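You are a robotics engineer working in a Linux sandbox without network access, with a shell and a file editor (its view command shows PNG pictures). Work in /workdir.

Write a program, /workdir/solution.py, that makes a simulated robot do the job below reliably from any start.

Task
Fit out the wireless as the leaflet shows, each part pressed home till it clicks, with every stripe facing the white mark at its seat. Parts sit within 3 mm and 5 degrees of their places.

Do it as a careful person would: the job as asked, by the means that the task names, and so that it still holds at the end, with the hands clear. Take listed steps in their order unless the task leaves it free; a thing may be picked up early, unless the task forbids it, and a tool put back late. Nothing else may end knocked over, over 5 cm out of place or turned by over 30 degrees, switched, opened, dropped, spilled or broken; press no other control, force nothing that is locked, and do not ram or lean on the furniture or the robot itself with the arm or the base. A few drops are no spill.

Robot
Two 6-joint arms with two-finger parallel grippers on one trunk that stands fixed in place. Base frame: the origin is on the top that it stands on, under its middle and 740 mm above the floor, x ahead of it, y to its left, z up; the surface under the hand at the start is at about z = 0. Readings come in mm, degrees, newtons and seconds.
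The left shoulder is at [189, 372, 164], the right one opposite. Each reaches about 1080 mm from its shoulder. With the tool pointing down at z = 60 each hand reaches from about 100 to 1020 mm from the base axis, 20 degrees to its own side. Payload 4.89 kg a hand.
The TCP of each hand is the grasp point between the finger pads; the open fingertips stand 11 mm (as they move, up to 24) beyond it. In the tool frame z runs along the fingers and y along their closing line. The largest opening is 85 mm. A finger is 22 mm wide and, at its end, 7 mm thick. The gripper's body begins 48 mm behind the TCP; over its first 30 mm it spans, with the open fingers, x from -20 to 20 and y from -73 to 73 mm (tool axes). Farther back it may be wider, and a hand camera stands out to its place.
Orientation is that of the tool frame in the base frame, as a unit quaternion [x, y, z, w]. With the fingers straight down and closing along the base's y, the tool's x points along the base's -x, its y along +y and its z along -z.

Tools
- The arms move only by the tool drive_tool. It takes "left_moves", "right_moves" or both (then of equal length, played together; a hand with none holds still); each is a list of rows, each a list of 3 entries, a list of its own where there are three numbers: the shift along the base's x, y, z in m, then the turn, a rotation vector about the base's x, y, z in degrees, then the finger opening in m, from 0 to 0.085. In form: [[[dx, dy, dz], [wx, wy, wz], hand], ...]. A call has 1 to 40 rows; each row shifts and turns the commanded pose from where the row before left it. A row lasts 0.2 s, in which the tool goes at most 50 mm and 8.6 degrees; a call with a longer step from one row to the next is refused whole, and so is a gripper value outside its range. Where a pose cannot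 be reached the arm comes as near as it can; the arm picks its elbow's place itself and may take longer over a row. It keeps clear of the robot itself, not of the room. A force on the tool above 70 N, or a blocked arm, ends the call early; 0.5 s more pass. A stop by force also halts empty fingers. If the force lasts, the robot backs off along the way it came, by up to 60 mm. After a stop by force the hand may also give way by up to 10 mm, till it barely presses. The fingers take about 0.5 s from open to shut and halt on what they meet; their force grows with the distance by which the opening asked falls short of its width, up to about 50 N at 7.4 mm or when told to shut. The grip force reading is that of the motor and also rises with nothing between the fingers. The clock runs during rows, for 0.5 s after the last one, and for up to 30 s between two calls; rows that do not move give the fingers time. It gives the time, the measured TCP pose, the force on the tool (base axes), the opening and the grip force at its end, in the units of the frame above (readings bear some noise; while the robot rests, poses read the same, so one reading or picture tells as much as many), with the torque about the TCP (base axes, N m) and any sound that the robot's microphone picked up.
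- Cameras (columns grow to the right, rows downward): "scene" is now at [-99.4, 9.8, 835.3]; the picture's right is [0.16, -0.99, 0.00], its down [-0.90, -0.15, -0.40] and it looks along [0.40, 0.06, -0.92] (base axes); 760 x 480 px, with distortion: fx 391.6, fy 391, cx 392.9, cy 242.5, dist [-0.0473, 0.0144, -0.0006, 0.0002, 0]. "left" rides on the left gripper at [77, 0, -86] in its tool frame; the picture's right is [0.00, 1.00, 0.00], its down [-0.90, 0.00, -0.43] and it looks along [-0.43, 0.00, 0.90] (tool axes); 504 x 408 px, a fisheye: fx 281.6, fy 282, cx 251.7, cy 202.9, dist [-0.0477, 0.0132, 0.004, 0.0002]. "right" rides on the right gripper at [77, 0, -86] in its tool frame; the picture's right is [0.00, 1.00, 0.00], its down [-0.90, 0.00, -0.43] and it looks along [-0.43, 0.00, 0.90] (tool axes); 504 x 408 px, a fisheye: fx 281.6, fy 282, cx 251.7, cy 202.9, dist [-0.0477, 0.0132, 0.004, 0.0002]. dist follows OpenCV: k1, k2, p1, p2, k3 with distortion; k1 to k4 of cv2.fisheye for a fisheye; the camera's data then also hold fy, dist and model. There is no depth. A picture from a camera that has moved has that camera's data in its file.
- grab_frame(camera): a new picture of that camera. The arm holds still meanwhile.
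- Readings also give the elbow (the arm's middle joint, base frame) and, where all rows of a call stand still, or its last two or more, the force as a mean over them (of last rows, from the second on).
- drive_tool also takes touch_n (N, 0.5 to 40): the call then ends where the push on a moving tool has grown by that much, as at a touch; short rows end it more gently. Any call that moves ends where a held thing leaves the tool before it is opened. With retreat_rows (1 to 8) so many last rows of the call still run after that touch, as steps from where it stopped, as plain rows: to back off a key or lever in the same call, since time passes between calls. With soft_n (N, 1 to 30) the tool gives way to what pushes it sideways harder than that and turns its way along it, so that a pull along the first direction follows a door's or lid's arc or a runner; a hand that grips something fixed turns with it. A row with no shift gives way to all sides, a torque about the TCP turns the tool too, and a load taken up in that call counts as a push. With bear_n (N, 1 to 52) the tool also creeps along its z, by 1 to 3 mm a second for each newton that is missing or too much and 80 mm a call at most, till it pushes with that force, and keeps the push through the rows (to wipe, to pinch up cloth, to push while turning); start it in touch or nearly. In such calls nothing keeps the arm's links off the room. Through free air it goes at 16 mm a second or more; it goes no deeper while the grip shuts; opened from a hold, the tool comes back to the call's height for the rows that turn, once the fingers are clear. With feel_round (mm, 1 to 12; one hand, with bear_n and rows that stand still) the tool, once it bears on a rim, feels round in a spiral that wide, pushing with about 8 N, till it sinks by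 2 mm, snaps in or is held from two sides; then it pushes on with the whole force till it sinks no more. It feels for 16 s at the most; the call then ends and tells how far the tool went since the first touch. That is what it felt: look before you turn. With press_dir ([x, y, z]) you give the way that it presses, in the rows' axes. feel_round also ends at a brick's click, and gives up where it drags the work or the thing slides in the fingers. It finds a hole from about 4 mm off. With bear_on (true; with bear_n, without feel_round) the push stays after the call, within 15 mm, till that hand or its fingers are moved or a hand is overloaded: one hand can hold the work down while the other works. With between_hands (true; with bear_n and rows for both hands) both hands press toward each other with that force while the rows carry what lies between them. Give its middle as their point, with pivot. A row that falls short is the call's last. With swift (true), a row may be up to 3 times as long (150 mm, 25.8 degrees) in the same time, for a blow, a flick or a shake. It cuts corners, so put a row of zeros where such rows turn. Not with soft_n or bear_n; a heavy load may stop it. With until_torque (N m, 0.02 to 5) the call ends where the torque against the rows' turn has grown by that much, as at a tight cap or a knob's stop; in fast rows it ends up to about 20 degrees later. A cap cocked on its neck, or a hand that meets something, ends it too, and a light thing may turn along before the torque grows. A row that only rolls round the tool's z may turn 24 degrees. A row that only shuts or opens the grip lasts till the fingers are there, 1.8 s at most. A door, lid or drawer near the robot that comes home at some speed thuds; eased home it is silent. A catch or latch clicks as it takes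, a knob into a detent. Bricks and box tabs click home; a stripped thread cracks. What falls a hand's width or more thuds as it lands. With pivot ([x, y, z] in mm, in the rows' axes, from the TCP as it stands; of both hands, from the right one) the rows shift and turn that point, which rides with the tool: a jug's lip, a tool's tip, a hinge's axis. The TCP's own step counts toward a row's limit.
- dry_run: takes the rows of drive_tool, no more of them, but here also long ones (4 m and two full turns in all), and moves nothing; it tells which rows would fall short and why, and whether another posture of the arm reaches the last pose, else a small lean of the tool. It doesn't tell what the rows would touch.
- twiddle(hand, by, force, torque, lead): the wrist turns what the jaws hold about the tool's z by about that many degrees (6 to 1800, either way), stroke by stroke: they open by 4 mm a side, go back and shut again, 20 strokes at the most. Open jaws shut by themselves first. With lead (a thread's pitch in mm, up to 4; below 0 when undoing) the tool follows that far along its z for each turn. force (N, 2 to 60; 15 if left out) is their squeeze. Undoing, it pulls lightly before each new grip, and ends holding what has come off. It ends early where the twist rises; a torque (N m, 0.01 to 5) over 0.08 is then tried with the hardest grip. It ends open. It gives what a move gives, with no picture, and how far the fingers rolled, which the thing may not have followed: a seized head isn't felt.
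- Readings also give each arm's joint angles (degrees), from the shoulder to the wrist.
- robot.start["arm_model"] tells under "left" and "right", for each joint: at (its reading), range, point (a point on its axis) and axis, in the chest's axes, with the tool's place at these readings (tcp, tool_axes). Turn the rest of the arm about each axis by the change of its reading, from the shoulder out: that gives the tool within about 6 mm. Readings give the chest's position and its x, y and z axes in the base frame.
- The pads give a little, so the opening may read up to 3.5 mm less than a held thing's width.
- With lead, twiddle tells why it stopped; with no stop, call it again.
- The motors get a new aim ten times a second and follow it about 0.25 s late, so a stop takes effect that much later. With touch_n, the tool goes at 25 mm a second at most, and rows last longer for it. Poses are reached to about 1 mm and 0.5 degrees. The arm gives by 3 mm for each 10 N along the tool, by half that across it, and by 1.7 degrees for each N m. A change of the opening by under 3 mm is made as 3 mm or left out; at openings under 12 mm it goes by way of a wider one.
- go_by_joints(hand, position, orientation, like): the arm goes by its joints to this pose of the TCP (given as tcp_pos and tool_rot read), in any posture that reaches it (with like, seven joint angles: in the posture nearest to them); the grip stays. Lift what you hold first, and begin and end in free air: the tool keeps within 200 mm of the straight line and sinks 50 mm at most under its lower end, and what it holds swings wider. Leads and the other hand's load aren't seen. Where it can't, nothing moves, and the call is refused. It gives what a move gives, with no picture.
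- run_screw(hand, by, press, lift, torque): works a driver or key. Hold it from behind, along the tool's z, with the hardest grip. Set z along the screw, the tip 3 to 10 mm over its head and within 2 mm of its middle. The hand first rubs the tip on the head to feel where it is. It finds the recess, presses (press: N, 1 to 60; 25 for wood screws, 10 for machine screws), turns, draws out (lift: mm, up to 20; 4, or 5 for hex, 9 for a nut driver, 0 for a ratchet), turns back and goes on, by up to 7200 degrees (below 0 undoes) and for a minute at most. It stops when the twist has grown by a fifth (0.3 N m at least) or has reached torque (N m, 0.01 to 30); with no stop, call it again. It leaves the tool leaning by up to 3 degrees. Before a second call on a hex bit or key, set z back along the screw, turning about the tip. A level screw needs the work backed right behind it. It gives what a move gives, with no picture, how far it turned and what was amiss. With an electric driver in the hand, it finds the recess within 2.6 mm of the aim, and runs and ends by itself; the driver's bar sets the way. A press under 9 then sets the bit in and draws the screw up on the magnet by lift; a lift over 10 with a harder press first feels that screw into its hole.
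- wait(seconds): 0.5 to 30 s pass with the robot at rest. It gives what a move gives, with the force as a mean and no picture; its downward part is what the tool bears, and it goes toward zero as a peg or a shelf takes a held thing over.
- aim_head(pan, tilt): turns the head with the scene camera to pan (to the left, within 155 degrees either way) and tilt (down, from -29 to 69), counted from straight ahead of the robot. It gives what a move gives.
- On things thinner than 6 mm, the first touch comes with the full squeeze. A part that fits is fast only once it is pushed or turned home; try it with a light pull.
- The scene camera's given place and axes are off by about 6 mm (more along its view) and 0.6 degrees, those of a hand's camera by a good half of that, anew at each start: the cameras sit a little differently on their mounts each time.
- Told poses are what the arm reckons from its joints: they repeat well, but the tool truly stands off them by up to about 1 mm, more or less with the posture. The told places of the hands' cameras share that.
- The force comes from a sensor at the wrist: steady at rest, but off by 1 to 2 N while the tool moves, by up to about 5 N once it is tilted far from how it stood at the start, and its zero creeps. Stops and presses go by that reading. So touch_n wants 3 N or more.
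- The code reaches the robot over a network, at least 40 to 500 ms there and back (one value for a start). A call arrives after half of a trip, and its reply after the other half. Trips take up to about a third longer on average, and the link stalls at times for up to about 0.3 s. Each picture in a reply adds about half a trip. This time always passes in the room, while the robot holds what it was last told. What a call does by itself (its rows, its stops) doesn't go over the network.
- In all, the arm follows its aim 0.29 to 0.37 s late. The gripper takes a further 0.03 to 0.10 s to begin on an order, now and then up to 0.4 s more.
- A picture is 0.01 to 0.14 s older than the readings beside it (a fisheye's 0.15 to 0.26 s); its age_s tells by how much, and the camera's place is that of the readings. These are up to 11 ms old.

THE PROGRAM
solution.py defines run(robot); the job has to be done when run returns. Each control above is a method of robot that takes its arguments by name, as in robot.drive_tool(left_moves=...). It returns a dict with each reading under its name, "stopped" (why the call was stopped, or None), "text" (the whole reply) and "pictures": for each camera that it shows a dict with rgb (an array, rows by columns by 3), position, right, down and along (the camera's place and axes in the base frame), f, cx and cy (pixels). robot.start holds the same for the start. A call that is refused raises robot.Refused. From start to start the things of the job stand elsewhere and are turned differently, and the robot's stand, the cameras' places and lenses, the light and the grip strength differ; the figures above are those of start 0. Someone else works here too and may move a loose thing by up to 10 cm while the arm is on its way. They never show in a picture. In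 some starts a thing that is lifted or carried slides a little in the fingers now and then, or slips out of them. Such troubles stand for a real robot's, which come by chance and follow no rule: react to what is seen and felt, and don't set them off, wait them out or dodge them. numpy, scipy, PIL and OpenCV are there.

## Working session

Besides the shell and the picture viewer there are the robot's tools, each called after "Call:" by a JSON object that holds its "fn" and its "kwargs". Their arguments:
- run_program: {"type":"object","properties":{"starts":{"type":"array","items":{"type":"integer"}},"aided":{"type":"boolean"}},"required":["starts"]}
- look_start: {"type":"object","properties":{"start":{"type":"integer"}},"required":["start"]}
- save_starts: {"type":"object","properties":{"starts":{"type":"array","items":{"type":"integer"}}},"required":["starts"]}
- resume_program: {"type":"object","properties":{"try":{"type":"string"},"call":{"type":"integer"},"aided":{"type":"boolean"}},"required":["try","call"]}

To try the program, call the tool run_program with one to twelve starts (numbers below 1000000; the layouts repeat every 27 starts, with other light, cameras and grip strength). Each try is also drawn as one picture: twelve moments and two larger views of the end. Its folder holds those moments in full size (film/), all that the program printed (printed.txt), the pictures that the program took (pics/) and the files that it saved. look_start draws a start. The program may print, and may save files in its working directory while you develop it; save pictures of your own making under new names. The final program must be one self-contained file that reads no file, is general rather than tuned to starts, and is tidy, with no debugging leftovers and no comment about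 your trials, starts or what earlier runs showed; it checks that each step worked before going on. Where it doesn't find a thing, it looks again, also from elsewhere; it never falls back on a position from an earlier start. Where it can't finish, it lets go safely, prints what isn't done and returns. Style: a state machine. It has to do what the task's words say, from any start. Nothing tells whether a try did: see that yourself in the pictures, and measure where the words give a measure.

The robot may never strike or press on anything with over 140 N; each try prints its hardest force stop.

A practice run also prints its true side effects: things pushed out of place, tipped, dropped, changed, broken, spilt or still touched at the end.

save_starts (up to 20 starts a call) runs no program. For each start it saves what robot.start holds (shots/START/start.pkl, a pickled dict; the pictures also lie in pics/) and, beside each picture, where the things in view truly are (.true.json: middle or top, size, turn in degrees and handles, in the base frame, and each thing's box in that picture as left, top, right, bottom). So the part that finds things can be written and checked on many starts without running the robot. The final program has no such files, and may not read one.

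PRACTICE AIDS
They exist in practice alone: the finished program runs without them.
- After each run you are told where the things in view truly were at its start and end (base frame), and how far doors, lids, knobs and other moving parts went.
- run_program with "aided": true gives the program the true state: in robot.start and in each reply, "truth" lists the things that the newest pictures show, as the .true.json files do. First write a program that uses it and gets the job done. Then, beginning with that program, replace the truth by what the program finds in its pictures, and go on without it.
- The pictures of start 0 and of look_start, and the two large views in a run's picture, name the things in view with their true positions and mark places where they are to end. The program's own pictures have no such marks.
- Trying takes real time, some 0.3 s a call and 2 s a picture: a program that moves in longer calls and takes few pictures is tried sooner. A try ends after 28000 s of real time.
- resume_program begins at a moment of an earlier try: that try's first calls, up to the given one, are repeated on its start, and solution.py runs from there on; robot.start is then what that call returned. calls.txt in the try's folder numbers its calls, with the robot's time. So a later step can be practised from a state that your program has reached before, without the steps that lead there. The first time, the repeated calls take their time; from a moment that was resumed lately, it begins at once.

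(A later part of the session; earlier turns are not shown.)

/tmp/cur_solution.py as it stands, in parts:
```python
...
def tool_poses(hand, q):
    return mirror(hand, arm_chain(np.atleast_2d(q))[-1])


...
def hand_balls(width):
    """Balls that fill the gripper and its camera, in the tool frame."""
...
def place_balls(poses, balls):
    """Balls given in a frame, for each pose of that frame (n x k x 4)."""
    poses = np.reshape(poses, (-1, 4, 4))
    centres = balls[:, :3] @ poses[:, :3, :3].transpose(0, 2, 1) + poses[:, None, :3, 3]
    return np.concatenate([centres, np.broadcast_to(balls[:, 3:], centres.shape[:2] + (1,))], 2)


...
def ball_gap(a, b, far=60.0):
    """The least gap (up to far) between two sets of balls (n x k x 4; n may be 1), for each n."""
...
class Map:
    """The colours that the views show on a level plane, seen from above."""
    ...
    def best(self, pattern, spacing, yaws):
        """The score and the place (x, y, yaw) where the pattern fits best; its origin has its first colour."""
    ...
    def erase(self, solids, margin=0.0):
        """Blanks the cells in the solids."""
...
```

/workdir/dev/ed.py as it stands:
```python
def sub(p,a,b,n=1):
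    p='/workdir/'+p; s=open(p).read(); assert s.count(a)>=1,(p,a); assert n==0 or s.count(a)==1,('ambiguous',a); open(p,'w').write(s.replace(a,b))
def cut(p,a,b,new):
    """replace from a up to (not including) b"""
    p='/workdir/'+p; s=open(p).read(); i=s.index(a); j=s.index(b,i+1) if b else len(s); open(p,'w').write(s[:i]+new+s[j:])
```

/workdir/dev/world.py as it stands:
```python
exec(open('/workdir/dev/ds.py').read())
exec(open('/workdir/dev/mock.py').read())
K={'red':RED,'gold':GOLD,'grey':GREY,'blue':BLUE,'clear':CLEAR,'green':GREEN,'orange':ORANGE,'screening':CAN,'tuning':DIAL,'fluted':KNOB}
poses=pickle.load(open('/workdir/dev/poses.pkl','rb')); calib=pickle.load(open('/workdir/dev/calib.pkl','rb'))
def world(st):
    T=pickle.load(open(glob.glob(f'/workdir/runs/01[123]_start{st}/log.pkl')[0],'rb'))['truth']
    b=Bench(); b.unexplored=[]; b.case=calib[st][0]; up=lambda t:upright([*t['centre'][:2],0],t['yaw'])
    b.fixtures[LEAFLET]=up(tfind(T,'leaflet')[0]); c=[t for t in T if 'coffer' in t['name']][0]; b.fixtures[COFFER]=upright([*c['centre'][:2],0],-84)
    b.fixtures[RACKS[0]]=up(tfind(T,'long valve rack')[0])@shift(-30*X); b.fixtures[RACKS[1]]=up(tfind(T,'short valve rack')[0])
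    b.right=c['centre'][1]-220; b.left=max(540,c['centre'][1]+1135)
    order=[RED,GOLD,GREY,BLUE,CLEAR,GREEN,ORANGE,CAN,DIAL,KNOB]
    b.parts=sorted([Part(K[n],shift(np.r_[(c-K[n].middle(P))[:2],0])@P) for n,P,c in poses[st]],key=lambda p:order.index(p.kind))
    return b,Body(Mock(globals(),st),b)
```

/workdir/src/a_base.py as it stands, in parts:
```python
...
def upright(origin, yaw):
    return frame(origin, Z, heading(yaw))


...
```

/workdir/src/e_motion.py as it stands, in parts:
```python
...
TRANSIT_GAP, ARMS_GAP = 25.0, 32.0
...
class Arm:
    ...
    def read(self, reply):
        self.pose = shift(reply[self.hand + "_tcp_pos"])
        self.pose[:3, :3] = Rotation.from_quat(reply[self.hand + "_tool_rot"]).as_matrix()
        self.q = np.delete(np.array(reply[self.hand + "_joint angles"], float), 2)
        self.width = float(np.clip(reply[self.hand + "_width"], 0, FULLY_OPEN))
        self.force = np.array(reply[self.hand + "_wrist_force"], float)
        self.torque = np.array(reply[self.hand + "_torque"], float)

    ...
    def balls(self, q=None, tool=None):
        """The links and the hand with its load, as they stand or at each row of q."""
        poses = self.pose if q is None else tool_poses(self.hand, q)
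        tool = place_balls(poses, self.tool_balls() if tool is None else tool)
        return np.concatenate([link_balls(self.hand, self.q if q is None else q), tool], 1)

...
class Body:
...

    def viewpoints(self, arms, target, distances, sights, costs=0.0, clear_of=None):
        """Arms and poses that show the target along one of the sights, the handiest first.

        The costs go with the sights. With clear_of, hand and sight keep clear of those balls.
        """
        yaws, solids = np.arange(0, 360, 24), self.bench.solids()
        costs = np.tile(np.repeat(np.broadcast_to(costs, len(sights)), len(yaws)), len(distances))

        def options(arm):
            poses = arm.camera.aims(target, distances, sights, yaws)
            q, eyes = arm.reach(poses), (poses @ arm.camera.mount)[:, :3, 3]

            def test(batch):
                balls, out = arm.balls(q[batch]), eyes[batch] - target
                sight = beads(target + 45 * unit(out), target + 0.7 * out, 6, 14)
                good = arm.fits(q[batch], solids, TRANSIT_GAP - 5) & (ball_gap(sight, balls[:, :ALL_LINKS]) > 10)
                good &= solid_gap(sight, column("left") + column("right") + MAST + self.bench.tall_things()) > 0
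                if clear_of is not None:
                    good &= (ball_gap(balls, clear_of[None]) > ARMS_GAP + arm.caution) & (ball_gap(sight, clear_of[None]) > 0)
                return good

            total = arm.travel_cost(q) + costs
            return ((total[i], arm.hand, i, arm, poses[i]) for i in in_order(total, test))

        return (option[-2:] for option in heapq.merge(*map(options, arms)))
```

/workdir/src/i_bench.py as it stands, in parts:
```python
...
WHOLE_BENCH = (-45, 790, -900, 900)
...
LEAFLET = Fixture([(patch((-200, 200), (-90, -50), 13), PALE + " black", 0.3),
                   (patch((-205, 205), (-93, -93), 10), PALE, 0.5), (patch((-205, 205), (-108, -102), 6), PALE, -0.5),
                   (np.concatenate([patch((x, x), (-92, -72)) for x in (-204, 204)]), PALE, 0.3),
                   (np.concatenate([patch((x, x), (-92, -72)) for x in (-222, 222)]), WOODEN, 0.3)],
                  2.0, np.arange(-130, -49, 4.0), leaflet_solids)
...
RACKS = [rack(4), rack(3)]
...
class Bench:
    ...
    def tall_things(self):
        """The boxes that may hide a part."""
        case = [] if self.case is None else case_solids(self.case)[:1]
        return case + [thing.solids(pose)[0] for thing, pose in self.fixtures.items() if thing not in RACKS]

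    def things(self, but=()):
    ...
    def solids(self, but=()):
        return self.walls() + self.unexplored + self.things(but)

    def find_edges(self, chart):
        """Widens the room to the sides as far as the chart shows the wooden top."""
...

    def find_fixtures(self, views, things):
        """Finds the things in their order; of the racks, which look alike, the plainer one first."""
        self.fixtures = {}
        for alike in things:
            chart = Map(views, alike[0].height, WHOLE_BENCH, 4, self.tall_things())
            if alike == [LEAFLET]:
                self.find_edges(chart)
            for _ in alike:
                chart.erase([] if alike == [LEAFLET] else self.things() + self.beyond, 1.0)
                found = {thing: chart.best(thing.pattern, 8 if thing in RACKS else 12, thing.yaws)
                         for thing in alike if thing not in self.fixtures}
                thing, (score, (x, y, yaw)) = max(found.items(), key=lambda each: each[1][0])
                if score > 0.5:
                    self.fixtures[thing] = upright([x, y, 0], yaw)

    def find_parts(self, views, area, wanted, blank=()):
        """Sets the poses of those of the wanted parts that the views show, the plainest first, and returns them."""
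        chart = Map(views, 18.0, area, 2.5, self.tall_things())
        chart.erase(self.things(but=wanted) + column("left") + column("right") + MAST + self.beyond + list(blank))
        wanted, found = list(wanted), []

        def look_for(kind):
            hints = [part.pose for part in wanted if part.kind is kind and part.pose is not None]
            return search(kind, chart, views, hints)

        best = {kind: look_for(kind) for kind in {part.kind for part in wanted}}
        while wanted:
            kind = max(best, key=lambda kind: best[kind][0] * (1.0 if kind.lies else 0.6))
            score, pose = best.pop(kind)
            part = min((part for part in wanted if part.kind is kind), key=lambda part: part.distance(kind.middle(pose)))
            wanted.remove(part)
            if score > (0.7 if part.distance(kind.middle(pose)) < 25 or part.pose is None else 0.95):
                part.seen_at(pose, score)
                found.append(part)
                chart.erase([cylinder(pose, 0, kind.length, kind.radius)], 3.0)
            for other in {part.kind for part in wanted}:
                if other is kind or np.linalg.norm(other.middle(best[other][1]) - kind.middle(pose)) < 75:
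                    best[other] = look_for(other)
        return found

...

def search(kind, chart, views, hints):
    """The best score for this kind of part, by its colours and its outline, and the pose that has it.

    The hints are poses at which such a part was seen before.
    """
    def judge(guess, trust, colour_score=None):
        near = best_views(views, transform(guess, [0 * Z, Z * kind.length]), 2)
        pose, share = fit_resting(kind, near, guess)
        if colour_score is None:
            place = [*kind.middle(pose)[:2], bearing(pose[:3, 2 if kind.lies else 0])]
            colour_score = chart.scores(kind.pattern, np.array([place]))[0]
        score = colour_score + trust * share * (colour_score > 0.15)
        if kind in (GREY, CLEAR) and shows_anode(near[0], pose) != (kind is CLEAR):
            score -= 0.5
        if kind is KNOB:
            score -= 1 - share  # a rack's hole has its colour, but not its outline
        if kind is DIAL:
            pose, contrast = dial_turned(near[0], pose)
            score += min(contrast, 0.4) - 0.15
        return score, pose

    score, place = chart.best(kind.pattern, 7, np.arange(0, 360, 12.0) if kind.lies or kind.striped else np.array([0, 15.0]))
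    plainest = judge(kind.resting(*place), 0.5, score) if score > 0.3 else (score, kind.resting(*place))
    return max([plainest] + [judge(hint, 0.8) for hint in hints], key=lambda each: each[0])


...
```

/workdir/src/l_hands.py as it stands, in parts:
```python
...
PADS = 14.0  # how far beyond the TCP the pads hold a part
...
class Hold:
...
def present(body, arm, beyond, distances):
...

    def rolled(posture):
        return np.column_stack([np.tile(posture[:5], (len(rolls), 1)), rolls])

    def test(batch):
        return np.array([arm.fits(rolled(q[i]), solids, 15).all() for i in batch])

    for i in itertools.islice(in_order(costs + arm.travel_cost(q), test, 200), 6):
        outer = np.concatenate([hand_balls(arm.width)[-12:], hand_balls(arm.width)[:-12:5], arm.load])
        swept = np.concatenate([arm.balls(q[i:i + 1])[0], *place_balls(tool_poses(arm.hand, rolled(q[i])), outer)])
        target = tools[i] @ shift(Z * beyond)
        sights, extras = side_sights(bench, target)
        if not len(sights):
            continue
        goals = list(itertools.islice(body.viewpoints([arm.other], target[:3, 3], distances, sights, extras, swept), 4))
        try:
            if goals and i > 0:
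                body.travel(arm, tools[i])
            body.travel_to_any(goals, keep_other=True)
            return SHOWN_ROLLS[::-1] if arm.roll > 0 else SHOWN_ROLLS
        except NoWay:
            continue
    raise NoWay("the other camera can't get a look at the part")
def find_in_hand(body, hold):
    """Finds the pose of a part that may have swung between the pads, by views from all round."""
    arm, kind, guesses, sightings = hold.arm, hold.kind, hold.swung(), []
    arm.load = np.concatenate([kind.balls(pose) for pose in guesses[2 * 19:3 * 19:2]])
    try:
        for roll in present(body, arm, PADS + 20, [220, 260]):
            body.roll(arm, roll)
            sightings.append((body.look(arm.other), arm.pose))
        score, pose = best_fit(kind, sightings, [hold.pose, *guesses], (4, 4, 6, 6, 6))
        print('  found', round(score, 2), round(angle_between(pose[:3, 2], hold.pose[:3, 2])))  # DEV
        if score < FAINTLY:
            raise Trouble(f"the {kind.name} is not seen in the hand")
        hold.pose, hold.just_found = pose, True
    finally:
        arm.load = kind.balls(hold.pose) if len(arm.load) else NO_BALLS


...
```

```bash
cd /workdir && cat src/a_base.py src/f_sight.py src/k_lookout.py
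```

```text
"""Fit out the wireless: five valves, two coils, two cans, the dial and two knobs.

The program is a state machine (class Job). It surveys the bench with the hand cameras and
then takes the parts in the leaflet's order. One hand picks a lying part up and passes it
to the other, which holds it by its top. The free hand's camera measures how the part and
its stripe sit in that grip. The part is lowered into its seat by feel and pressed till it
is heard to click. All lengths are in mm, all angles in degrees.
"""
import heapq
import itertools
from dataclasses import dataclass, replace
from functools import cached_property, lru_cache, partial

import cv2
import numpy as np
from scipy.optimize import least_squares
from scipy.sparse.csgraph import dijkstra
from scipy.spatial.transform import Rotation

HANDS = ("left", "right")
X, Y, Z = np.eye(3)


# ---------------------------------------------------------------- poses

def unit(v):
    v = np.asarray(v, float)
    return v / (np.linalg.norm(v, axis=-1, keepdims=True) + 1e-12)


def heading(angle):
    """The level direction at this angle from x."""
    a = np.radians(angle)
    return np.stack([np.cos(a), np.sin(a), np.zeros_like(a)], -1)


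def bearing(v):
    return np.degrees(np.arctan2(v[..., 1], v[..., 0]))


def wrap(angle):
    return (angle + 180.0) % 360.0 - 180.0


def angle_between(a, b):
    return np.degrees(np.arccos(np.clip(np.sum(unit(a) * unit(b), -1), -1, 1)))


def shift(v):
    pose = np.eye(4)
    pose[:3, 3] = v
    return pose


def turn(rotvec):
    pose = np.eye(4)
    pose[:3, :3] = cv2.Rodrigues(np.radians(np.asarray(rotvec, float)))[0]
    return pose


def spins(angles):
    return np.array([turn(Z * angle) for angle in angles])


def frame(origin, z, x=None):
    """The pose at origin with this z axis, and with its x axis as near to x as can be."""
    z = unit(z)
    if x is None:
        x = X if abs(z[0]) < 0.8 else Y
    y = unit(np.cross(z, x))
    pose = shift(origin)
    pose[:3, :3] = np.stack([np.cross(y, z), y, z], 1)
    return pose


def upright(origin, yaw):
    return frame(origin, Z, heading(yaw))


def inverse(pose):
    return np.linalg.inv(pose)


def transform(pose, points):
    return np.asarray(points, float) @ pose[:3, :3].T + pose[:3, 3]


def difference(a, b):
    """Shift and rotation vector, in base axes, that lead from pose a to pose b."""
    rotvec = Rotation.from_matrix(b[:3, :3] @ a[:3, :3].T).as_rotvec(degrees=True)
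    return b[:3, 3] - a[:3, 3], rotvec


def between(a, b, count):
    """Evenly spaced poses after a, up to b."""
    step, rotvec = difference(a, b)
    poses = np.tile(a, (count, 1, 1))
    for pose, share in zip(poses, np.arange(1, count + 1) / count):
        pose[:3, :3] = turn(rotvec * share)[:3, :3] @ a[:3, :3]
        pose[:3, 3] += step * share
    return poses


def grid(xs, ys, z=0.0):
    """Points on a level grid: a row for each y, a column for each x."""
    return np.stack(np.meshgrid(xs, ys, [z]), -1)[:, :, 0].astype(float)


def leaning(lean, sides):
    """Lines of sight that lean from straight down, so as to look from each of the sides."""
    return -Z * np.cos(np.radians(lean)) - heading(np.asarray(sides, float)) * np.sin(np.radians(lean))


# ---------------------------------------------------------------- finding things by their colours

COLOURS = {  # tones relative to the wood, and how far they spread
    "wood": ([0.0, 0.0, 0.0], [0.25, 0.026, 0.045]),
    "rack": ([0.0, 0.075, 0.03], [0.2, 0.03, 0.05]),
    "cream": ([0.08, -0.09, 0.04], [0.16, 0.025, 0.04]),
    "black": ([-1.2, -0.1, 0.21], [0.35, 0.07, 0.08]),
    "grey": ([-0.25, -0.15, 0.27], [0.25, 0.045, 0.05]),
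    "glass": ([-0.03, -0.09, 0.16], [0.18, 0.04, 0.05]),
    "white": ([0.35, -0.15, 0.26], [0.22, 0.045, 0.06]),
    "red": ([-0.7, 0.72, 0.17], [0.3, 0.17, 0.08]),
    "gold": ([-0.33, 0.05, -0.34], [0.28, 0.05, 0.1]),
    "green": ([-0.76, -0.68, -0.21], [0.3, 0.18, 0.1]),
    "orange": ([-0.55, 0.42, -0.35], [0.3, 0.08, 0.11]),
    "blue": ([-0.7, -0.4, 0.73], [0.3, 0.13, 0.13]),
    "brown": ([-0.8, 0.27, -0.01], [0.3, 0.08, 0.09])}

PALE, DARK, WOODEN = "grey white glass", "brown black", "wood rack cream"


def colour_shares(tones):
    """How likely each colour is, given the tones."""
    odds = {}
    for name, (mean, spread) in COLOURS.items():
        off = np.square((tones - np.float32(mean)) / np.float32(spread)) @ np.ones(3, np.float32)
        odds[name] = np.float32(np.prod(spread) ** -0.5) / (1 + off / 6) ** 5
    total = sum(odds.values()) + 0.01
    return {name: value / total for name, value in odds.items()}


def patch(x_range, y_range, step=4.0):
    """Points (x, y) that cover a rectangle."""
    xs, ys = (np.linspace(a, b, int(abs(b - a) / step) + 1) for a, b in (x_range, y_range))
    return grid(xs, ys).reshape(-1, 3)[:, :2]


def ring(radius, count=16, centre=(0, 0)):
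    return heading(np.arange(count) * 360 / count)[:, :2] * radius + centre


def border(half_x, half_y, step=12.0):
    return np.concatenate([patch((-half_x, half_x), (y, y), step) for y in (-half_y, half_y)]
                          + [patch((x, x), (-half_y, half_y), step) for x in (-half_x, half_x)])


class Map:
    """The colours that the views show on a level plane, seen from above."""

    def __init__(self, views, height, area, step, hiding=()):
        self.origin, self.step = np.array([area[0], area[2]], float), step
        self.cells = grid(np.arange(area[0], area[1], step), np.arange(area[2], area[3], step), height)
        total, weights = np.zeros(self.cells.shape, np.float32), np.zeros(self.cells.shape[:2], np.float32)
        for view in views:
            distance = np.linalg.norm(self.cells - view.eye, axis=2)
            near = distance < 2.0 * (view.eye[2] - height)
            points = self.cells[near]
            if len(points):
                pixels = view.project(points)
                seen = view.shows(points, pixels)
                for solid in hiding:
                    seen &= ~solid.hides(view.eye, points)
                weight = seen * ((view.eye[2] - height) / distance[near]) ** 8 * (400 / distance[near]) ** 5
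                weight *= np.where(lookup(view.rgb, pixels)[:, 0] > 250, 0.1, 1.0)
                total[near] += lookup(view.tones, pixels) * weight[:, None]
                weights[near] += weight
        self.seen = np.pad(weights[1:-1, 1:-1] > 0, 1)
        self.tones = total / (weights[..., None] + 1e-12)
        self.shares = {name: share * self.seen for name, share in colour_shares(self.tones).items()}

    def layer(self, colours):
        return sum(self.shares[name] for name in colours.split())

    def scores(self, pattern, places):
        """How well a pattern (points, colours, weight) fits at each of the places (x, y, yaw)."""
        along = heading(places[:, 2]).astype(np.float32)[:, None, :2] / self.step
        centres = ((places[:, None, :2] - self.origin) / self.step).astype(np.float32)
        score = 0.0
        for points, colours, weight in pattern:
            points = points.astype(np.float32)
            pixels = centres + along * points[:, :1] + along[..., ::-1] * np.float32([-1, 1]) * points[:, 1:]
            score = score + weight * lookup(self.layer(colours), pixels).mean(1)
        return score

    def best(self, pattern, spacing, yaws):
        """The score and the place (x, y, yaw) where the pattern fits best; its origin has its first colour."""
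        stride = max(1, round(spacing / self.step))
        likely = cv2.blur(self.layer(pattern[0][1]), (2 * stride + 1,) * 2)[::stride, ::stride].ravel()
        order = np.argsort(-likely)[:min(4000, max(1, np.sum(likely > 0.2)))]
        centres = self.cells[::stride, ::stride, :2].reshape(-1, 2)[order]
        places = np.concatenate([np.repeat(centres, len(yaws), 0), np.tile(yaws, len(centres))[:, None]], 1)
        sparse = [(points[np.linspace(0, len(points) - 1, 11).astype(int)], *rest) for points, *rest in pattern]
        for stage, count in ((sparse, 1500), (pattern, 8)):
            places = places[np.argsort(-self.scores(stage, places))[:count]]
        steps = np.array(list(itertools.product((-1, 0, 1), repeat=3))) * [spacing, spacing, np.ptp(yaws[:2])]
        for scale in (0.6, 0.6, 0.4, 0.25, 0.12):
            trials = places[:, None] + scale * steps
            scores = self.scores(pattern, trials.reshape(-1, 3)).reshape(len(places), -1)
            places = trials[np.arange(len(places)), scores.argmax(1)]
        return scores.max(), places[scores.max(1).argmax()]

    def erase(self, solids, margin=0.0):
        """Blanks the cells in the solids."""
        for solid in solids:
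            extent = np.abs(solid.pose[:3, :3]) @ solid.half + margin
            low, high = (np.maximum((solid.pose[:3, 3] + side * extent)[:2] - self.origin, 0) / self.step for side in (-1, 1))
            window = np.s_[int(low[1]):int(high[1]) + 2, int(low[0]):int(high[0]) + 2]
            inside = solid.distance(self.cells[window]) < margin
            for share in self.shares.values():
                share[window][inside] = 0


# ---------------------------------------------------------------- looking round

SURVEY_HEIGHT = 370.0
FROM_ABOVE = np.concatenate([[-Z], leaning(15, range(0, 360, 60)), leaning(30, range(30, 360, 60))])
FROM_ABOVE_COSTS = 30 * angle_between(FROM_ABOVE, -Z)


class Lookout:
    """Takes the hand cameras where they are needed, and keeps what is known of the bench up to date."""

    def __init__(self, body, bench):
        self.body, self.bench, self.prints = body, bench, []

    def view_of(self, target, distances, sights=FROM_ABOVE, costs=FROM_ABOVE_COSTS, arms=None):
        goals = self.body.viewpoints(arms or self.body.arms, target, distances, sights, costs)
        return self.body.look(self.body.travel_to_any(goals, rest=3))

    def tour(self):
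        """Views that between them show the whole bench, each taken where it adds most to those before."""
        body, solids = self.body, self.bench.solids()
        cells = grid(np.arange(0, 661, 30), np.arange(-780, 781, 30), 20).reshape(-1, 3)
        need = np.where(np.abs(cells[:, 1]) < 660, 2.0, 0.7)

        def worth(eye):
            return np.clip((55 - angle_between(eye - cells, Z)) / 20, 0, 1)

        views, options = [body.look(arm) for arm in body.arms], []
        for arm, view in zip(body.arms, views):
            need -= np.minimum(need, view.shows(cells) * worth(view.eye))
            dx, dy, dyaw = body.rng.uniform(-1, 1, 3) * [20, 40, 20]
            poses = np.array([frame([x + dx, arm.side * y + dy, SURVEY_HEIGHT], -Z, heading(yaw + dyaw))
                              for x in (160, 250, 340, 430) for y in range(-40, 700, 90) for yaw in range(0, 360, 45)])
            q = arm.reach(poses)
            fingers = View(arm.camera, view.picture, place_balls(arm.pose, hand_balls(arm.width))[0]).blocked < 160
            for i in in_order(arm.travel_cost(q), lambda batch: arm.fits(q[batch], solids, TRANSIT_GAP)):
                eye = poses[i] @ arm.camera.mount
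                links = np.concatenate([link_balls(arm.hand, q[i])[0], COLUMN_BALLS])
                shown = arm.camera.would_show(eye, cells, links, fingers)
                options.append((arm, poses[i], q[i], shown * worth(eye[:3, 3])))
        for _ in range(11):
            gains = [np.minimum(shown, need).sum() / (1 + arm.travel_cost(q) / 2500) for arm, _, q, shown in options]
            if max(gains, default=0) < 15:
                break
            arm, pose, _, _ = options.pop(int(np.argmax(gains)))
            try:
                body.travel(arm, pose)
            except NoWay:
                continue
            views.append(body.look(arm))
            need -= np.minimum(need, views[-1].shows(cells) * worth(views[-1].eye))
        return views

    def calibrate(self):
        """Has each camera look at the sockets, turned three ways, and corrects its seat. Returns the views."""
        body, bench, views = self.body, self.bench, []
        for arm in body.arms:
            goals = list(itertools.islice(body.viewpoints([arm], bench.case[:3, 3] + 60 * Z, [250], FROM_ABOVE, FROM_ABOVE_COSTS), 60))
            for roll in (0, -120, 120):
                goals.sort(key=lambda goal: abs(arm.reach(goal[1])[0, 5] - roll)
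                           + 2 * angle_between(goal[1][:3, :3] @ arm.camera.line_of_sight, -Z))
                views.append(body.look(body.travel_to_any(goals, rest=3)))
        case = fit_case(views, bench.case, [socket_landmark(*socket) for socket in SOCKETS], [], 26, calibrate=True)
        if case is None:
            raise Trouble("the sockets were not made out")
        bench.case, self.prints = case, learn_prints(views, case, case_solids(case)[1:])
        return views

    def landmarks(self):
        """What can be seen of the case's marks, and what may stand in front of them."""
        bench = self.bench
        seated = [part for part in bench.parts if part.seat is not None]
        free = [socket for socket in SOCKETS if not any(np.allclose(part.seat[:2, 3], socket) for part in seated)]
        solids = [solid for part in seated for solid in part.kind.solids(bench.case @ part.seat)]
        solids += [box(bench.case, [x, y, PLATE + 6], [28, 28, 12]) for x, y in SOCKETS]
        return self.prints + [socket_landmark(*socket) for socket in free], solids

    def case_stayed(self, view, held=()):
        """Whether the view shows the case about where it was, or shows too little to tell; its pose is refined."""
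        marks, solids = self.landmarks()
        solids += list(held)
        if sum(mark.in_sight(view, self.bench.case, solids) for mark in marks) < 3:
            return True
        case = fit_case([view], self.bench.case, marks, solids, 6)
        if case is not None:
            self.bench.case = case
        return case is not None

    def find_case_again(self):
        """Finds the case anew, from above, after it was moved."""
        bench = self.bench
        x, y, yaw = *bench.case[:2, 3], bearing(bench.case[:3, 0])
        arms = [arm for arm in self.body.arms if not len(arm.load)]
        for offset in ([0, 0, 0], [-60, 70, 0], [-60, -70, 0]):
            view = self.view_of(np.array([x, y, PLATE]) + offset, [350], arms=arms)
            chart = Map([view], PLATE, (x - 340, x + 340, y - 340, y + 340), 5)
            place = chart.best(CASE_PATTERN, 15, yaw + np.arange(-64, 65, 8))[1]
            before, bench.case = bench.case, upright([place[0], place[1], 0], place[2])
            case = fit_case([view], bench.case, *self.landmarks(), 26)
            bench.case = before if case is None else case
            if case is not None:
                return
        raise Trouble("the case was not found again")

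    def find_mouth(self, can):
        """Looks at a can's ends, and turns its pose so that the open one is its foot."""
        darkness = []
        for end in sorted((can.pose, CAN.end_for_end(can.pose)), key=lambda end: np.linalg.norm(end[:2, 3] - [300, 0])):
            side = bearing(-end[:3, 2]) + np.array([0, -25, 25])
            sights = np.concatenate([leaning(lean, side) for lean in (40, 30, 22)])
            try:
                view = self.view_of(end[:3, 3], [200, 250], sights, np.repeat([0, 300, 900], 3))
            except NoWay:
                continue
            if can not in self.bench.find_parts_near(view, can.middle):
                raise Lost("the can is not where it was")
            end = can.pose if can.pose[:3, 2] @ end[:3, 2] > 0 else CAN.end_for_end(can.pose)
            darkness.append((mouth_darkness(view, end), end))
            if not 0.2 < darkness[-1][0] < 0.9:
                break
        if not darkness:
            raise Trouble("the can's ends can't be looked at")
        dark, end = max(darkness, key=lambda each: each[0])
        can.pose, can.mouth_known = end if dark > 0.45 or len(darkness) > 1 else CAN.end_for_end(end), True
```

```bash
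cd /workdir && cat src/j_grips.py dev/resurvey.py dev/harness.py dev/mocktest.py dev/rl.py
```

```text
# ---------------------------------------------------------------- choosing grips and places

APPROACH = 70.0  # the straight way along the fingers to a grip
RELEASE = 8.0  # how much the fingers open to let a seated part go


@dataclass
class Grip:
    """A way to hold a part: the tool's pose in the part's frame, and the hand's opening on the way there."""
    tool: np.ndarray
    width: float
    opening: float
    cost: float = 0.0


def cross_grip(kind, height, side, flip=False, pitch=0.0, depth=10.0):
    """The fingers come from this side of the part and reach past its axis by depth."""
    width = kind.width_at(height - 10, height + 10)
    tool = frame(Z * height, -heading(side), Z if flip else -Z) @ turn(Y * pitch) @ shift(Z * (depth - fingertip(width)))
    return Grip(tool, width, width + 22, 4 * flip + 0.25 * abs(pitch) + 1.6 * (10 - depth))


def top_grip(kind, roll, pitch=0.0):
    """The fingers come from the part's top; a pitch turns the hand about the middle of what they hold."""
    width = kind.width_at(kind.hold - 22, kind.hold + 12)
    tool = frame(Z * (kind.hold - 16), -Z, heading(roll)) @ turn(Y * pitch) @ shift(-Z * (16 + 0.15 * abs(pitch)))
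    return Grip(tool, width, width + 20, 0.8 * abs(pitch))


def foot_height(kind):
    """Where a part is best held crosswise."""
    return 23.0 if kind.plugs else 17.0


@lru_cache(3)
def pick_grips(kind, top_free):
    """The grips for a part that rests on the bench; with top_free, those that leave its top to the other hand."""
    if kind.lies:
        best, grips = foot_height(kind) if top_free else kind.length / 2, []
        for height in np.arange(best - 6, kind.hold - 36, 6.0) if top_free else np.arange(15, kind.hold - 4, 8.0):
            for side, *rest in itertools.product((0, -12, 12, -24, 24), (False, True), (0, -15, 15, -30, 30, -45, 45), (10, 5)):
                grips.append(cross_grip(kind, height, side, *rest))
                grips[-1].cost += 0.4 * abs(side) + (0.6 if top_free else 0.15) * abs(height - best)
    else:
        grips = [top_grip(kind, roll, pitch) for roll in range(0, 360, 10) for pitch in (0, -12, 12, -24, 24, -36, 36)]
    spares = [(22, 0, 0), (12, 0, 4), (12, -3, 6), (12, 3, 6), (6, 0, 10)]  # opening beyond the width, offset, cost
    return [Grip(grip.tool @ shift(Y * aside), grip.width, grip.width + spare, grip.cost + cost)
            for grip in grips for spare, aside, cost in spares]


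def plan_pick(arms, bench, part, grips, useful=None, least_gap=2.0, favoured=None):
    """The arm and the grip that take a resting part best, or None; useful(arm, grip) may rule some out."""
    tools = part.pose @ np.array([grip.tool for grip in grips])
    solids = bench.solids(but=[part])
    floor, others, own = solids[:1], solids[1:], part.kind.solids(part.pose)
    options = [(arm, arm.reach(tools, APPROACH)) for arm in arms]
    costs = [grip.cost - 4 * (grip is favoured) for grip in grips]
    costs = np.concatenate([arm.travel_cost(q) / 100 + costs for arm, q in options])
    order = np.argsort(costs)[:np.isfinite(costs).sum()]
    best_cost, best = np.inf, None
    for first in range(0, len(order), 200):
        batch = order[first:first + 200]
        if costs[batch[0]] > best_cost:
            break
        chosen = batch % len(grips)
        opened, shut = (np.array([hand_balls(getattr(grips[i], name)) for i in chosen]) for name in ("opening", "width"))
        for balls in (opened, shut):
            balls[..., :3] = balls[..., :3] @ tools[chosen, :3, :3].transpose(0, 2, 1) + tools[chosen, None, :3, 3]
        gap = np.minimum(solid_gap(opened, others, 12.0), solid_gap(opened, own, 12.0) + 4)
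        good = (gap > least_gap) & (solid_gap(shut, floor) > 1.5)
        total = np.where(good, costs[batch] + 0.5 * np.maximum(9 - gap, 0) ** 2, np.inf)
        for k in np.argsort(total):
            if total[k] >= best_cost:
                break
            (arm, _), grip = options[batch[k] // len(grips)], grips[chosen[k]]
            way = arm.reach(tools[chosen[k]] @ np.array([shift(-Z * back) for back in (0, 12, 30, APPROACH)]))
            if arm.fits(way, solids, min(least_gap, 1.0), hand_balls(grip.opening)).all() and (not useful or useful(arm, grip)):
                best_cost, best = total[k], (arm, grip)
    return best


def seat_costs(arm, bench, tools, width, hover):
    """The cost of each of the tool poses over a seat; infinite where the arm can't come down to it from the hover."""
    solids, hand = bench.solids(), hand_balls(width + RELEASE)
    q = [arm.reach(shift(Z * height) @ tools) for height in (0, hover / 3, hover)]
    good = np.abs(q[0] - q[2]).max(1) < 60
    for postures in q:
        good[good] = ~np.isnan(postures[good, 0])
        if good.any():
            good[good] = arm.fits(postures[good], solids, 2.0, hand)
    costs = np.full(len(tools), np.inf)
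    if good.any():
        gap = solid_gap(place_balls(tools[good], hand), solids, 15.0)
        costs[good] = arm.travel_cost(q[2][good]) + 60 * (15 - gap)
    return costs


def meeting_poses(bench, upper):
    """Poses in mid-air for a part whose top leans toward the upper arm, and what speaks against each."""
    places = np.array(list(itertools.product((230, 310, 390), range(-300, 301, 100), (120, 180, 250))), float)
    places = places[solid_gap(np.insert(places, 3, 0, 1)[:, None], bench.solids(), 99.0) > 65]
    axes = np.concatenate([-leaning(lean, upper.side * np.array([50, 70, 90, 115, 140])) for lean in (30, 45, 60)])
    turns = (np.array([frame(0 * Z, axis) for axis in axes])[:, None] @ spins(range(0, 360, 20))).reshape(-1, 4, 4)
    poses = np.tile(turns, (len(places), 1, 1))
    poses[:, :3, 3] = np.repeat(places, len(turns), 0)
    over_case = case_solids(bench.case)[0].distance(poses[:, :3, 3] * [1, 1, 0]) < 50
    return poses, 2 * poses[:, 2, 3] + 500 * over_case + 5 * np.abs(angle_between(poses[:, :3, 2], Z) - 45)


def plan_pass(giver, bench, held, grips, upper):
    """Ways to pass a part on: its pose in mid-air and the taker's grip, the best first."""
    taker, solids = giver.other, bench.solids()
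    giving = place_balls(inverse(held), np.concatenate([hand_balls(giver.width), hand_balls(giver.width + 22)]))
    backs = np.array([shift(-Z * back) for back in (0, 20, 45)])
    gaps = np.array([ball_gap(place_balls(grip.tool @ backs, hand_balls(grip.opening)), giving).min() for grip in grips])
    grips = [(grip, 30 * grip.cost + 60 * max(12 - gap, 0)) for grip, gap in zip(grips, gaps) if gap > 3]
    if not grips:
        return
    poses, costs = meeting_poses(bench, upper)
    tools = poses @ inverse(held)
    q = giver.reach(tools, APPROACH)
    keep = ~np.isnan(q[:, 0]) & (tools[:, 2, 2] < -0.4)
    poses, q, costs = poses[keep], q[keep], costs[keep] + giver.travel_cost(q[keep])
    taking = np.concatenate([taker.reach(poses @ grip.tool, APPROACH) for grip, _ in grips])
    total = np.concatenate([np.where((poses @ grip.tool)[:, 2, 2] < -0.4, costs + cost, np.inf) for grip, cost in grips])
    total += taker.travel_cost(taking)
    hand, apart = hand_balls(grips[0][0].opening), ARMS_GAP + max(giver.caution, taker.caution)

    def test(batch):
        gives, takes = q[batch % len(q)], taking[batch]
        good = giver.fits(gives, solids, TRANSIT_GAP) & taker.fits(takes, solids, TRANSIT_GAP, hand)
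        if good.any():
            a, b = giver.balls(gives[good]), taker.balls(takes[good], hand)
            backed = [arm.reach(tool_poses(arm.hand, at[good]) @ shift(-Z * APPROACH)) for arm, at in ((giver, gives), (taker, takes))]
            good[good] = ((np.minimum(ball_gap(a[:, :ALL_LINKS], b), ball_gap(a, b[:, :ALL_LINKS])) > apart)
                          & giver.fits(backed[0], solids, 15) & taker.fits(backed[1], solids, 15, hand))
        return good

    for i in in_order(total, test, 4000):
        yield poses[i % len(q)], grips[i // len(q)][0]


def plan_resting(arm, bench, kind, held):
    """Poses on free wood where the arm can lay a part down, the best first; if need be it touches with one end."""
    places = grid(np.arange(200, 481, 35), np.arange(-450, 451, 35), 20).reshape(-1, 3)
    solids = bench.solids()
    room = solid_gap(np.insert(places, 3, 0, 1)[:, None], solids[1:] + column("left") + column("right"), 110.0)
    places = places[np.argsort(0.05 * np.abs(places[:, 1]) - room)[:12]]
    hand, turns = hand_balls(arm.width + 16), spins(range(0, 360, 6) if kind.lies else [0])
    for slope in (0, -12, 12, -24, 24, -36, 36) if kind.lies else (0,):
        poses = np.array([kind.resting(x, y, yaw, slope) for x, y, _ in places for yaw in range(0, 360, 30)])
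        poses = poses @ turns[np.argmin((poses[0] @ turns @ inverse(held))[:, 2, 2])]
        tools = poses @ inverse(held)
        q = arm.reach(tools, APPROACH)
        gaps = solid_gap(place_balls(tools, np.concatenate([hand, arm.load])), solids[1:], 50.0)
        q[gaps < 10] = np.nan
        yield from (poses[i] for i in in_order(arm.travel_cost(q) - 40 * gaps, lambda batch: arm.fits(q[batch], solids, 1.0, hand)))
"""resurvey.py RUN... : the survey again on the logged views, against the truth"""
_a=__import__('sys').argv[1:]
exec(open('/workdir/dev/rl.py').read())
def survey_of(d):
    L,pics=rlog(d); idx=[i for i,e in enumerate(L) if e['state']=='survey']; views=[rview(L,pics,i) for i in idx]
    T={}
    for i in idx:
        for t in L[i]['truth'] or []: T[(t['name'],round(t['centre'][0]/15),round(t['centre'][1]/15))]=t
    b=Bench(); b.case=L[idx[-1]+1]['case']; b.parts=[Part(s.kind) for s in STEPS]
    return b,views,list(T.values())
if __name__=='__main__':
  for d in sorted(sum([glob.glob(f'/workdir/runs/{a}*') for a in _a],[])):
    b,views,T=survey_of(d); b.find_fixtures(views,FIXTURES); b.find_parts(views,WHOLE_BENCH,b.parts); out=[]
    for r,n in zip(RACKS,('long valve rack','short valve rack')):
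        t=[t for t in T if t['name']==n]
        if r not in b.fixtures: out.append(n+' MISSING'); continue
        s=r.solids(b.fixtures[r])[0].pose
        if t:
            e=np.linalg.norm(s[:2,3]-t[0]['centre'][:2])
            if e>8: out.append(f"{n} at {np.round(s[:2,3])} true {t[0]['centre']}")
    for p in b.parts:
        ts=[t for t in T if t['name']==tname(p.kind)]
        if p.pose is None: out.append(p.kind.name+' MISSING'); continue
        e=min([np.linalg.norm(p.middle[:2]-t['centre'][:2]) for t in ts],default=99)
        if e>10: out.append(f'{p.kind.name} {np.round(p.middle[:2])} off {e:.0f} score {p.score:.2f}')
    print(d[-11:],[round(p.score,2) for p in b.parts[-3:]],out,flush=True)

# ================= development harness (not part of the final program)
import pickle, time, resource, os
_look = Body.look
LOG = []
TRUTH = {}
def _state(): return getattr(Job, 'now', '')
def look(self, arm):
    reply = self.robot.grab_frame(camera=arm.hand); picture = reply["pictures"][arm.hand]
    balls = np.concatenate([each.balls(tool=hand_balls(each.width))[0] for each in self.arms])
    job = Job.me; hold = job.hold
    LOG.append(dict(hand=arm.hand, state=_state(), step=job.step and job.step.kind.name, picture={k: v for k, v in picture.items() if k != 'rgb'}, balls=balls.astype(np.float32),
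                    tools={a.hand: a.pose.copy() for a in self.arms}, correction=arm.camera.correction.copy(), truth=reply.get('truth'), case=job.bench.case,
                    hold=hold and (hold.arm.hand, hold.kind.name, hold.pose.copy()), part=job.part and job.part.pose))
    Job.truth = reply.get('truth') or []
    view = View(arm.camera, picture, balls); view.n = len(LOG) - 1
    return view
Body.look = look
_rows = Body.run_rows
def run_rows(self, arm, steps, rest=2, **o):
    real = self.robot.drive_tool
    def drive(**k):
        r = real(**k); Job.t = r['time']
        if r.get('heard') and 'snap' not in str(r['heard']): print('   HEARD', r['heard'], r['time'])
        if r['stopped'] and not {'touch_n', 'bear_n', 'until_torque'} & set(k): print('   STOP', r['stopped'][:160], r['time'])
        if 'short' in r['text']:
            print('   SHORT', [l for l in r['text'].splitlines() if 'short' in l][0][:300], np.round(r['left_joint angles']), np.round(r['right_joint angles']), r['left_tcp_pos'], r['right_tcp_pos'])
        if 'feel_round' in k or 'until_torque' in k: print('   TEXT', r['stopped'], [l for l in r['text'].splitlines() if not l.startswith(('left_', 'right_', 'chest', 'head', 'time'))])
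        return r
    class R: drive_tool = staticmethod(drive)
    keep, self.robot = self.robot, R
    try: return _rows(self, arm, steps, rest, **o)
    finally: self.robot = keep
Body.run_rows = run_rows
def _wrap(name):
    f = getattr(Job, name)
    def g(self):
        Job.now = name
        if name == 'next_step' or VERBOSE: print(f'[{getattr(Job, "t", 0):.0f}s cpu{time.process_time():.0f} #{len(LOG)}] {name}', (self.to_do[0].kind.name if self.to_do else '') if name == 'next_step' else '')
        out = f(self)
        if name == 'inspect' or (name == 'come_over_seat' and VERBOSE):
            ts = [t for t in Job.truth if self.step.kind.name.split()[0] in t['name'] and 'tilt' in t and 'rack' not in t['name']]
            cs = [t for t in Job.truth if 'case' in t['name']]
            if ts and cs and name == 'inspect':
                C = upright([*cs[0]['centre'][:2], 0], cs[0]['yaw']); t = min(ts, key=lambda t: np.linalg.norm(transform(inverse(C), t['centre'])[:2] - self.step.foot[:2]))
                print('   TRUTH', np.round(transform(inverse(C), t['centre']) - self.step.foot - Z * self.step.kind.length / 2, 1), 'yaw', wrap(t['yaw'] - cs[0]['yaw']), 'tilt', t['tilt'])
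        return out
    g.__name__ = name
    setattr(Job, name, g)
VERBOSE = True
for _n in ('start survey plan_ahead next_step search approach grasp find_in_hand pass_to_top pass_back measure lay_down come_over_seat lower feel_round align press tamp inspect recover finish').split(): _wrap(_n)
def run(robot):
    import sys, builtins
    np.set_printoptions(suppress=True, linewidth=200)
    out = open('trace.txt', 'w', buffering=1); real = builtins.print
    def pr(*a, **k):
        real(*a, **k, file=out)
        if str(a[0]).startswith('Not done'): real(str(a[0])[:110])
    globals()['print'] = pr
    Job.me = job = Job(robot)
    ST = int(os.getcwd().split('start')[-1]) if 'start' in os.getcwd() else -1; print('cwd', os.getcwd())
    if os.path.exists('/workdir/dev/force.py'): exec(open('/workdir/dev/force.py').read(), globals() | locals())
    elif ONLY: job.to_do = [STEPS[i] for i in ONLY]
    try: job.run()
    finally:
        pickle.dump(LOG, open('log.pkl', 'wb'))
        real('end', getattr(Job, 't', 0), 'cpu', round(time.process_time()), 'MB', resource.getrusage(0).ru_maxrss // 1024)
import sys
_a=sys.argv[1:]; sys.argv=sys.argv[:1]
exec(open('/workdir/dev/world.py').read())
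import collections
rng=np.random.default_rng(int(_a[1]) if len(_a)>1 else 0)
Bench.find_parts_near=lambda self,view,point,*a,**k:[p for p in self.loose_parts() if p.pose is not None]
Hold.refit=lambda self,*a:rng.choice([1,0.5],p=[.9,.1])
best_fit=lambda k,s,g,*a:(1,g[0])
Job.centre_key=lambda self:None
Lookout.case_stayed=lambda *a:True
class V: pass
Body.look=lambda self,arm:(setattr(self.robot,'t',self.robot.t+1),V())[1]
mouth_darkness=lambda *a:rng.choice([0,1.])
_take=take
def take(body,arm,kind,grip,from_top):
    body.robot.hold[arm.hand]=grip.width-.4; return _take(body,arm,kind,grip,from_top)
def measure(body,hold):
    for r in present(body,hold.arm,hold.kind.hold-foot_height(hold.kind)-12,[150,180]): body.roll(hold.arm,r); body.look(hold.arm)
    if hold.kind.striped:
        body.roll(hold.arm,rng.uniform(-165,165))
        if not hold.stripe_known: hold.pose=hold.pose@turn(Z*rng.uniform(0,360)); hold.stripe_known=True
dial_turned=lambda views,pose:(pose,1)
fit_outline=lambda k,s,p,*a,**kw:(p,1)
shade_round=lambda v,p,a:np.zeros(len(a))
def lower(self): self.body.feel(self.hold.arm,self.over_seat(0),5); self.body.heard='snap'; self.free_force=np.zeros(3); return self.press
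Job.lower=lower
import os
if os.environ.get('DBG'):
    _r=Body.route
    def route(self,arm,goal,mind):
        w=_r(self,arm,goal,mind)
        if w is None:
            b=arm.balls(np.array([arm.q,goal])); S=self.bench.solids(); bb=arm.balls(joint_line(arm.q,goal,80)); __builtins__.print(np.round(arm.spare_room(bb,S)),np.round(solid_gap(bb[:,41:],S)),np.round(solid_gap(bb[:,3:41],S)),self.bench.right)
            __builtins__.print('noroute',arm.hand,mind,np.round(arm.q),np.round(goal),np.round(tool_poses(arm.hand,goal)[0,:3,3]),np.round(arm.spare_room(b,S)),np.round(solid_gap(b[:,41:],S)),np.round(ball_gap(b,arm.other.balls())),np.round(arm.other.q))
        return w
    Body.route=route
    _t=Body.travel
    def travel(self,arm,goal,*a,**k):
        try: return _t(self,arm,goal,*a,**k)
        except NoWay:
            q=joint_angles(arm.hand,goal); __builtins__.print('noway',arm.hand,np.round(q),np.round(ball_gap(arm.balls(q),arm.other.balls())),np.round(arm.other.q)); raise
    Body.travel=travel
cpu=collections.Counter(); cnt=collections.Counter(); sim=collections.Counter()
_p=print
for st in eval(_a[0]):
    b,body=world(st); job=Job(body.robot); job.bench,job.body=b,body; job.lookout=Lookout(body,b); msgs=[]
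    for a in body.arms: b.make_room_for(a.balls()[0]); body.glide(a,shift(Z*(370-a.pose[2,3]))@a.pose)
    state=job.plan_ahead; t0=time.process_time(); print=lambda *a:None
    while state:
        n=state.__name__; t=time.process_time(); s=body.robot.t
        if n in('pass_back','lay_down'): msgs.append(f'{job.step.kind.name}:{n}')
        if n=='search': msgs.append('SEARCH'); job.part.pose=keep; job.troubles+=3; state=job.approach; continue
        if job.part is not None and job.part.pose is not None: keep=job.part.pose
        try: state=state()
        except Trouble as e:
            msgs.append(f'{job.step.kind.name}:{n}:{e}'); job.troubles+=1
            job.stuck,job.trouble=state,e
            if isinstance(e,Lost): job.lose_part()
            state=job.finish if job.troubles>15 else job.recover
        cpu[n]+=time.process_time()-t; cnt[n]+=1; sim[n]+=body.robot.t-s
    print=_p; print(st,f't{body.robot.t:.0f} cpu{time.process_time()-t0:.0f}',[s.kind.name for s in STEPS if s not in job.done],[f'{m} x{c}' if c>1 else m for m,c in collections.Counter(msgs).items()],flush=True)
print({n:(cnt[n],round(cpu[n]/cnt[n],2),round(sim[n]/cnt[n],1)) for n in cnt})
"""run-log tools: exec(open('dev/rl.py').read())"""
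exec(open('/workdir/dev/ds.py').read())
np.set_printoptions(suppress=True,linewidth=200,precision=2)
KN={k.name:k for k in (RED,GOLD,GREY,BLUE,CLEAR,GREEN,ORANGE,CAN,DIAL,KNOB)}
def rlog(name):
    d=glob.glob(f'/workdir/runs/{name}*')[0] if not name.startswith('/') else name
    L=pickle.load(open(d+'/log.pkl','rb')); pics=sorted(p for p in glob.glob(d+'/pics/*.png') if not p.split('/')[-1].startswith('000'))
    return L,pics
def rview(L,pics,i):
    e=L[i]; p=dict(e['picture'],rgb=np.array(Image.open(pics[i]).convert('RGB')))
    cam=Camera(p,e['tools'][e['hand']]); cam.correction=[x for x in L if x['hand']==e['hand']][-1]['correction']
    return View(cam,p,e['balls'].astype(float))
def tname(k): return {'can':'screening can','dial':'tuning dial','knob':'fluted knob'}.get(k.name,k.name)
def truth_of(e,kind,near):
    ts=[t for t in e['truth'] or [] if t['name']==tname(kind)]
    return min(ts,key=lambda t:np.linalg.norm(np.array(t['centre'])-near)) if ts else None
def draw(view,kind,pose,z=2,col=(0,255,0),im=None,half=110):
    im=cv2.resize(view.rgb,None,fx=z,fy=z,interpolation=cv2.INTER_CUBIC) if im is None else im
    pts,_=kind.edges(transform(inverse(pose),view.eye))
    for p in view.project(transform(pose,pts)): cv2.circle(im,tuple(int(v) for v in np.round((p+.5)*z-.5)),1 if z>2 else 0,col,-1)
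    return im
def crop(im,view,point,half,z):
    c=(view.project(np.array(point,float))*z).astype(int); h=half*z
    im=np.pad(im,((h,h),(h,h),(0,0))); c=np.clip(c,0,np.array(im.shape[1::-1])-2*h); return im[c[1]:c[1]+2*h,c[0]:c[0]+2*h]
```

```bash
cd /workdir && cat dev/ed.py && cat > /tmp/e5.py <<'EOF'
exec(open('/workdir/dev/ed.py').read())
sub('/workdir/src/a_base.py','import heapq\n','import copy\nimport heapq\n')
cut('/workdir/src/i_bench.py','    def find_fixtures(','    def find_parts(','''    def find_fixtures(self, views, things):
        """Finds the things in their order; the racks, which look alike, in the order that fits both best."""
        self.fixtures = {}
        for alike in things:
            chart = Map(views, alike[0].height, WHOLE_BENCH, 4, self.tall_things())
            if alike == [LEAFLET]:
                self.find_edges(chart)
            else:
                chart.erase(self.things() + self.beyond, 1.0)
            tries = [list(locate(copy.deepcopy(chart), order)) for order in itertools.permutations(alike)]
            self.fixtures.update((thing, pose) for _, thing, pose in max(tries, key=lambda found: sum(each[0] for each in found)))

''')
sub('/workdir/src/i_bench.py','def search(kind, chart, views, hints):','''def locate(chart, things):
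    """The score, the thing and its pose for each of the things that the chart shows; each is then erased from it."""
    for thing in things:
        score, (x, y, yaw) = chart.best(thing.pattern, 8 if thing in RACKS else 12, thing.yaws)
        if score > 0.5:
            pose = upright([x, y, 0], yaw)
            chart.erase(thing.solids(pose), 1.0)
            yield score, thing, pose


def search(kind, chart, views, hints):''')
sub('/workdir/src/e_motion.py','''    def viewpoints(self, arms, target, distances, sights, costs=0.0, clear_of=None):
        """Arms and poses that show the target along one of the sights, the handiest first.

        The costs go with the sights. With clear_of, hand and sight keep clear of those balls.
''','''    def viewpoints(self, arms, target, distances, sights, costs=0.0, holder=None, held=None):
        """Arms and poses that show the target along one of the sights, the handiest first.

        The costs go with the sights. The arm keeps clear of the balls in holder and held, the sight of the former.
''')
sub('/workdir/src/e_motion.py','''                if clear_of is not None:
                    good &= (ball_gap(balls, clear_of[None]) > ARMS_GAP + arm.caution) & (ball_gap(sight, clear_of[None]) > 0)
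''','''                if holder is not None:
                    good &= ball_gap(balls, np.concatenate([holder, held])[None]) > ARMS_GAP + arm.caution
                    good &= ball_gap(sight, holder[None]) > 0
''')
sub('/workdir/src/l_hands.py','''        outer = np.concatenate([hand_balls(arm.width)[-12:], hand_balls(arm.width)[:-12:5], arm.load])
        swept = np.concatenate([arm.balls(q[i:i + 1])[0], *place_balls(tool_poses(arm.hand, rolled(q[i])), outer)])
''','''        hand, turns = hand_balls(arm.width), tool_poses(arm.hand, rolled(q[i]))
        outer = np.concatenate([hand[-12:], hand[:-12:5]])
        swept = np.concatenate([arm.balls(q[i:i + 1], hand)[0], *place_balls(turns, outer)])
        held = np.concatenate(place_balls(turns, arm.load))
''')
sub('/workdir/src/l_hands.py','''distances, sights, extras, swept), 4))''','''distances, sights, extras, swept, held), 4))''')
sub('/workdir/src/l_hands.py','''    arm.load = np.concatenate([kind.balls(pose) for pose in guesses[2 * 19:3 * 19:2]])
''','''    balls = kind.balls(hold.pose)
    arm.load = np.array([[0, 0, PADS, np.max(np.linalg.norm(balls[:, :3] - Z * PADS, axis=1) + balls[:, 3])]])
''')
EOF
python3 /tmp/e5.py && python3 build.py dev && (python3 dev/resurvey.py 021 022 > /tmp/resurvey.txt 2>&1 &) ; timeout 500 python3 dev/mocktest.py "[0,3,7,9,12]"; cat /tmp/resurvey.txt
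```

```text
def sub(p,a,b,n=1):
    p='/workdir/'+p; s=open(p).read(); assert s.count(a)>=1,(p,a); assert n==0 or s.count(a)==1,('ambiguous',a); open(p,'w').write(s.replace(a,b))
def cut(p,a,b,new):
    """replace from a up to (not including) b"""
    p='/workdir/'+p; s=open(p).read(); i=s.index(a); j=s.index(b,i+1) if b else len(s); open(p,'w').write(s[:i]+new+s[j:])
0 t836 cpu46 [] ['gold valve:pass_to_top:the gold valve is not plainly seen in the hand', "gold valve:find_in_hand:the other camera can't get a look at the part", "grey valve:find_in_hand:the other camera can't get a look at the part", 'grey valve:pass_back']
3 t863 cpu45 [] ['gold valve:pass_back', "orange coil:find_in_hand:the other camera can't get a look at the part", 'can:pass_to_top:the can is not plainly seen in the hand', "can:find_in_hand:the other camera can't get a look at the part"]
7 t889 cpu46 [] ['dial:lay_down', 'can:lay_down', 'clear valve:lay_down', 'blue valve:pass_to_top:the blue valve is not plainly seen in the hand', "blue valve:find_in_hand:the other camera can't get a look at the part", "can:find_in_hand:the other camera can't get a look at the part"]
9 t920 cpu43 [] ['red valve:pass_to_top:the red valve is not plainly seen in the hand', "red valve:find_in_hand:the other camera can't get a look at the part", 'blue valve:pass_back x2', 'blue valve:pass_back:the blue valve is not plainly seen in the hand', "blue valve:find_in_hand:the other camera can't get a look at the part", 'blue valve:lay_down', 'orange coil:pass_back']
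12 t875 cpu49 [] ['red valve:pass_back', 'grey valve:pass_to_top:the grey valve is not plainly seen in the hand x2', "grey valve:find_in_hand:the other camera can't get a look at the part x2", 'clear valve:pass_to_top:the clear valve is not plainly seen in the hand', "clear valve:find_in_hand:the other camera can't get a look at the part"]
{'plan_ahead': (5, 0.39, 0.0), 'next_step': (68, 0.0, 0.0), 'approach': (63, 0.6, 9.5), 'grasp': (63, 0.18, 8.3), 'pass_to_top': (57, 0.37, 17.9), 'measure': (50, 0.34, 16.8), 'come_over_seat': (65, 0.4, 7.7), 'lower': (60, 0.0, 2.0), 'press': (60, 0.0, 4.2), 'inspect': (60, 0.26, 6.2), 'recover': (19, 0.01, 1.2), 'find_in_hand': (11, 8.1, 0.0), 'pass_back': (6, 0.68, 14.9), 'finish': (5, 0.0, 0.0), 'lay_down': (4, 0.88, 8.9)}Traceback (most recent call last):
  File "/tmp/e5.py", line 2, in <module>
    sub('/workdir/src/a_base.py','import heapq\n','import copy\nimport heapq\n')
    ~~~^^^^^^^^^^^^^^^^^^^^^^^^^^^^^^^^^^^^^^^^^^^^^^^^^^^^^^^^^^^^^^^^^^^^^^^^^
  File "<string>", line 2, in sub
FileNotFoundError: [Errno 2] No such file or directory: '/workdir//workdir/src/a_base.py'
cat: /tmp/resurvey.txt: No such file or directory
```

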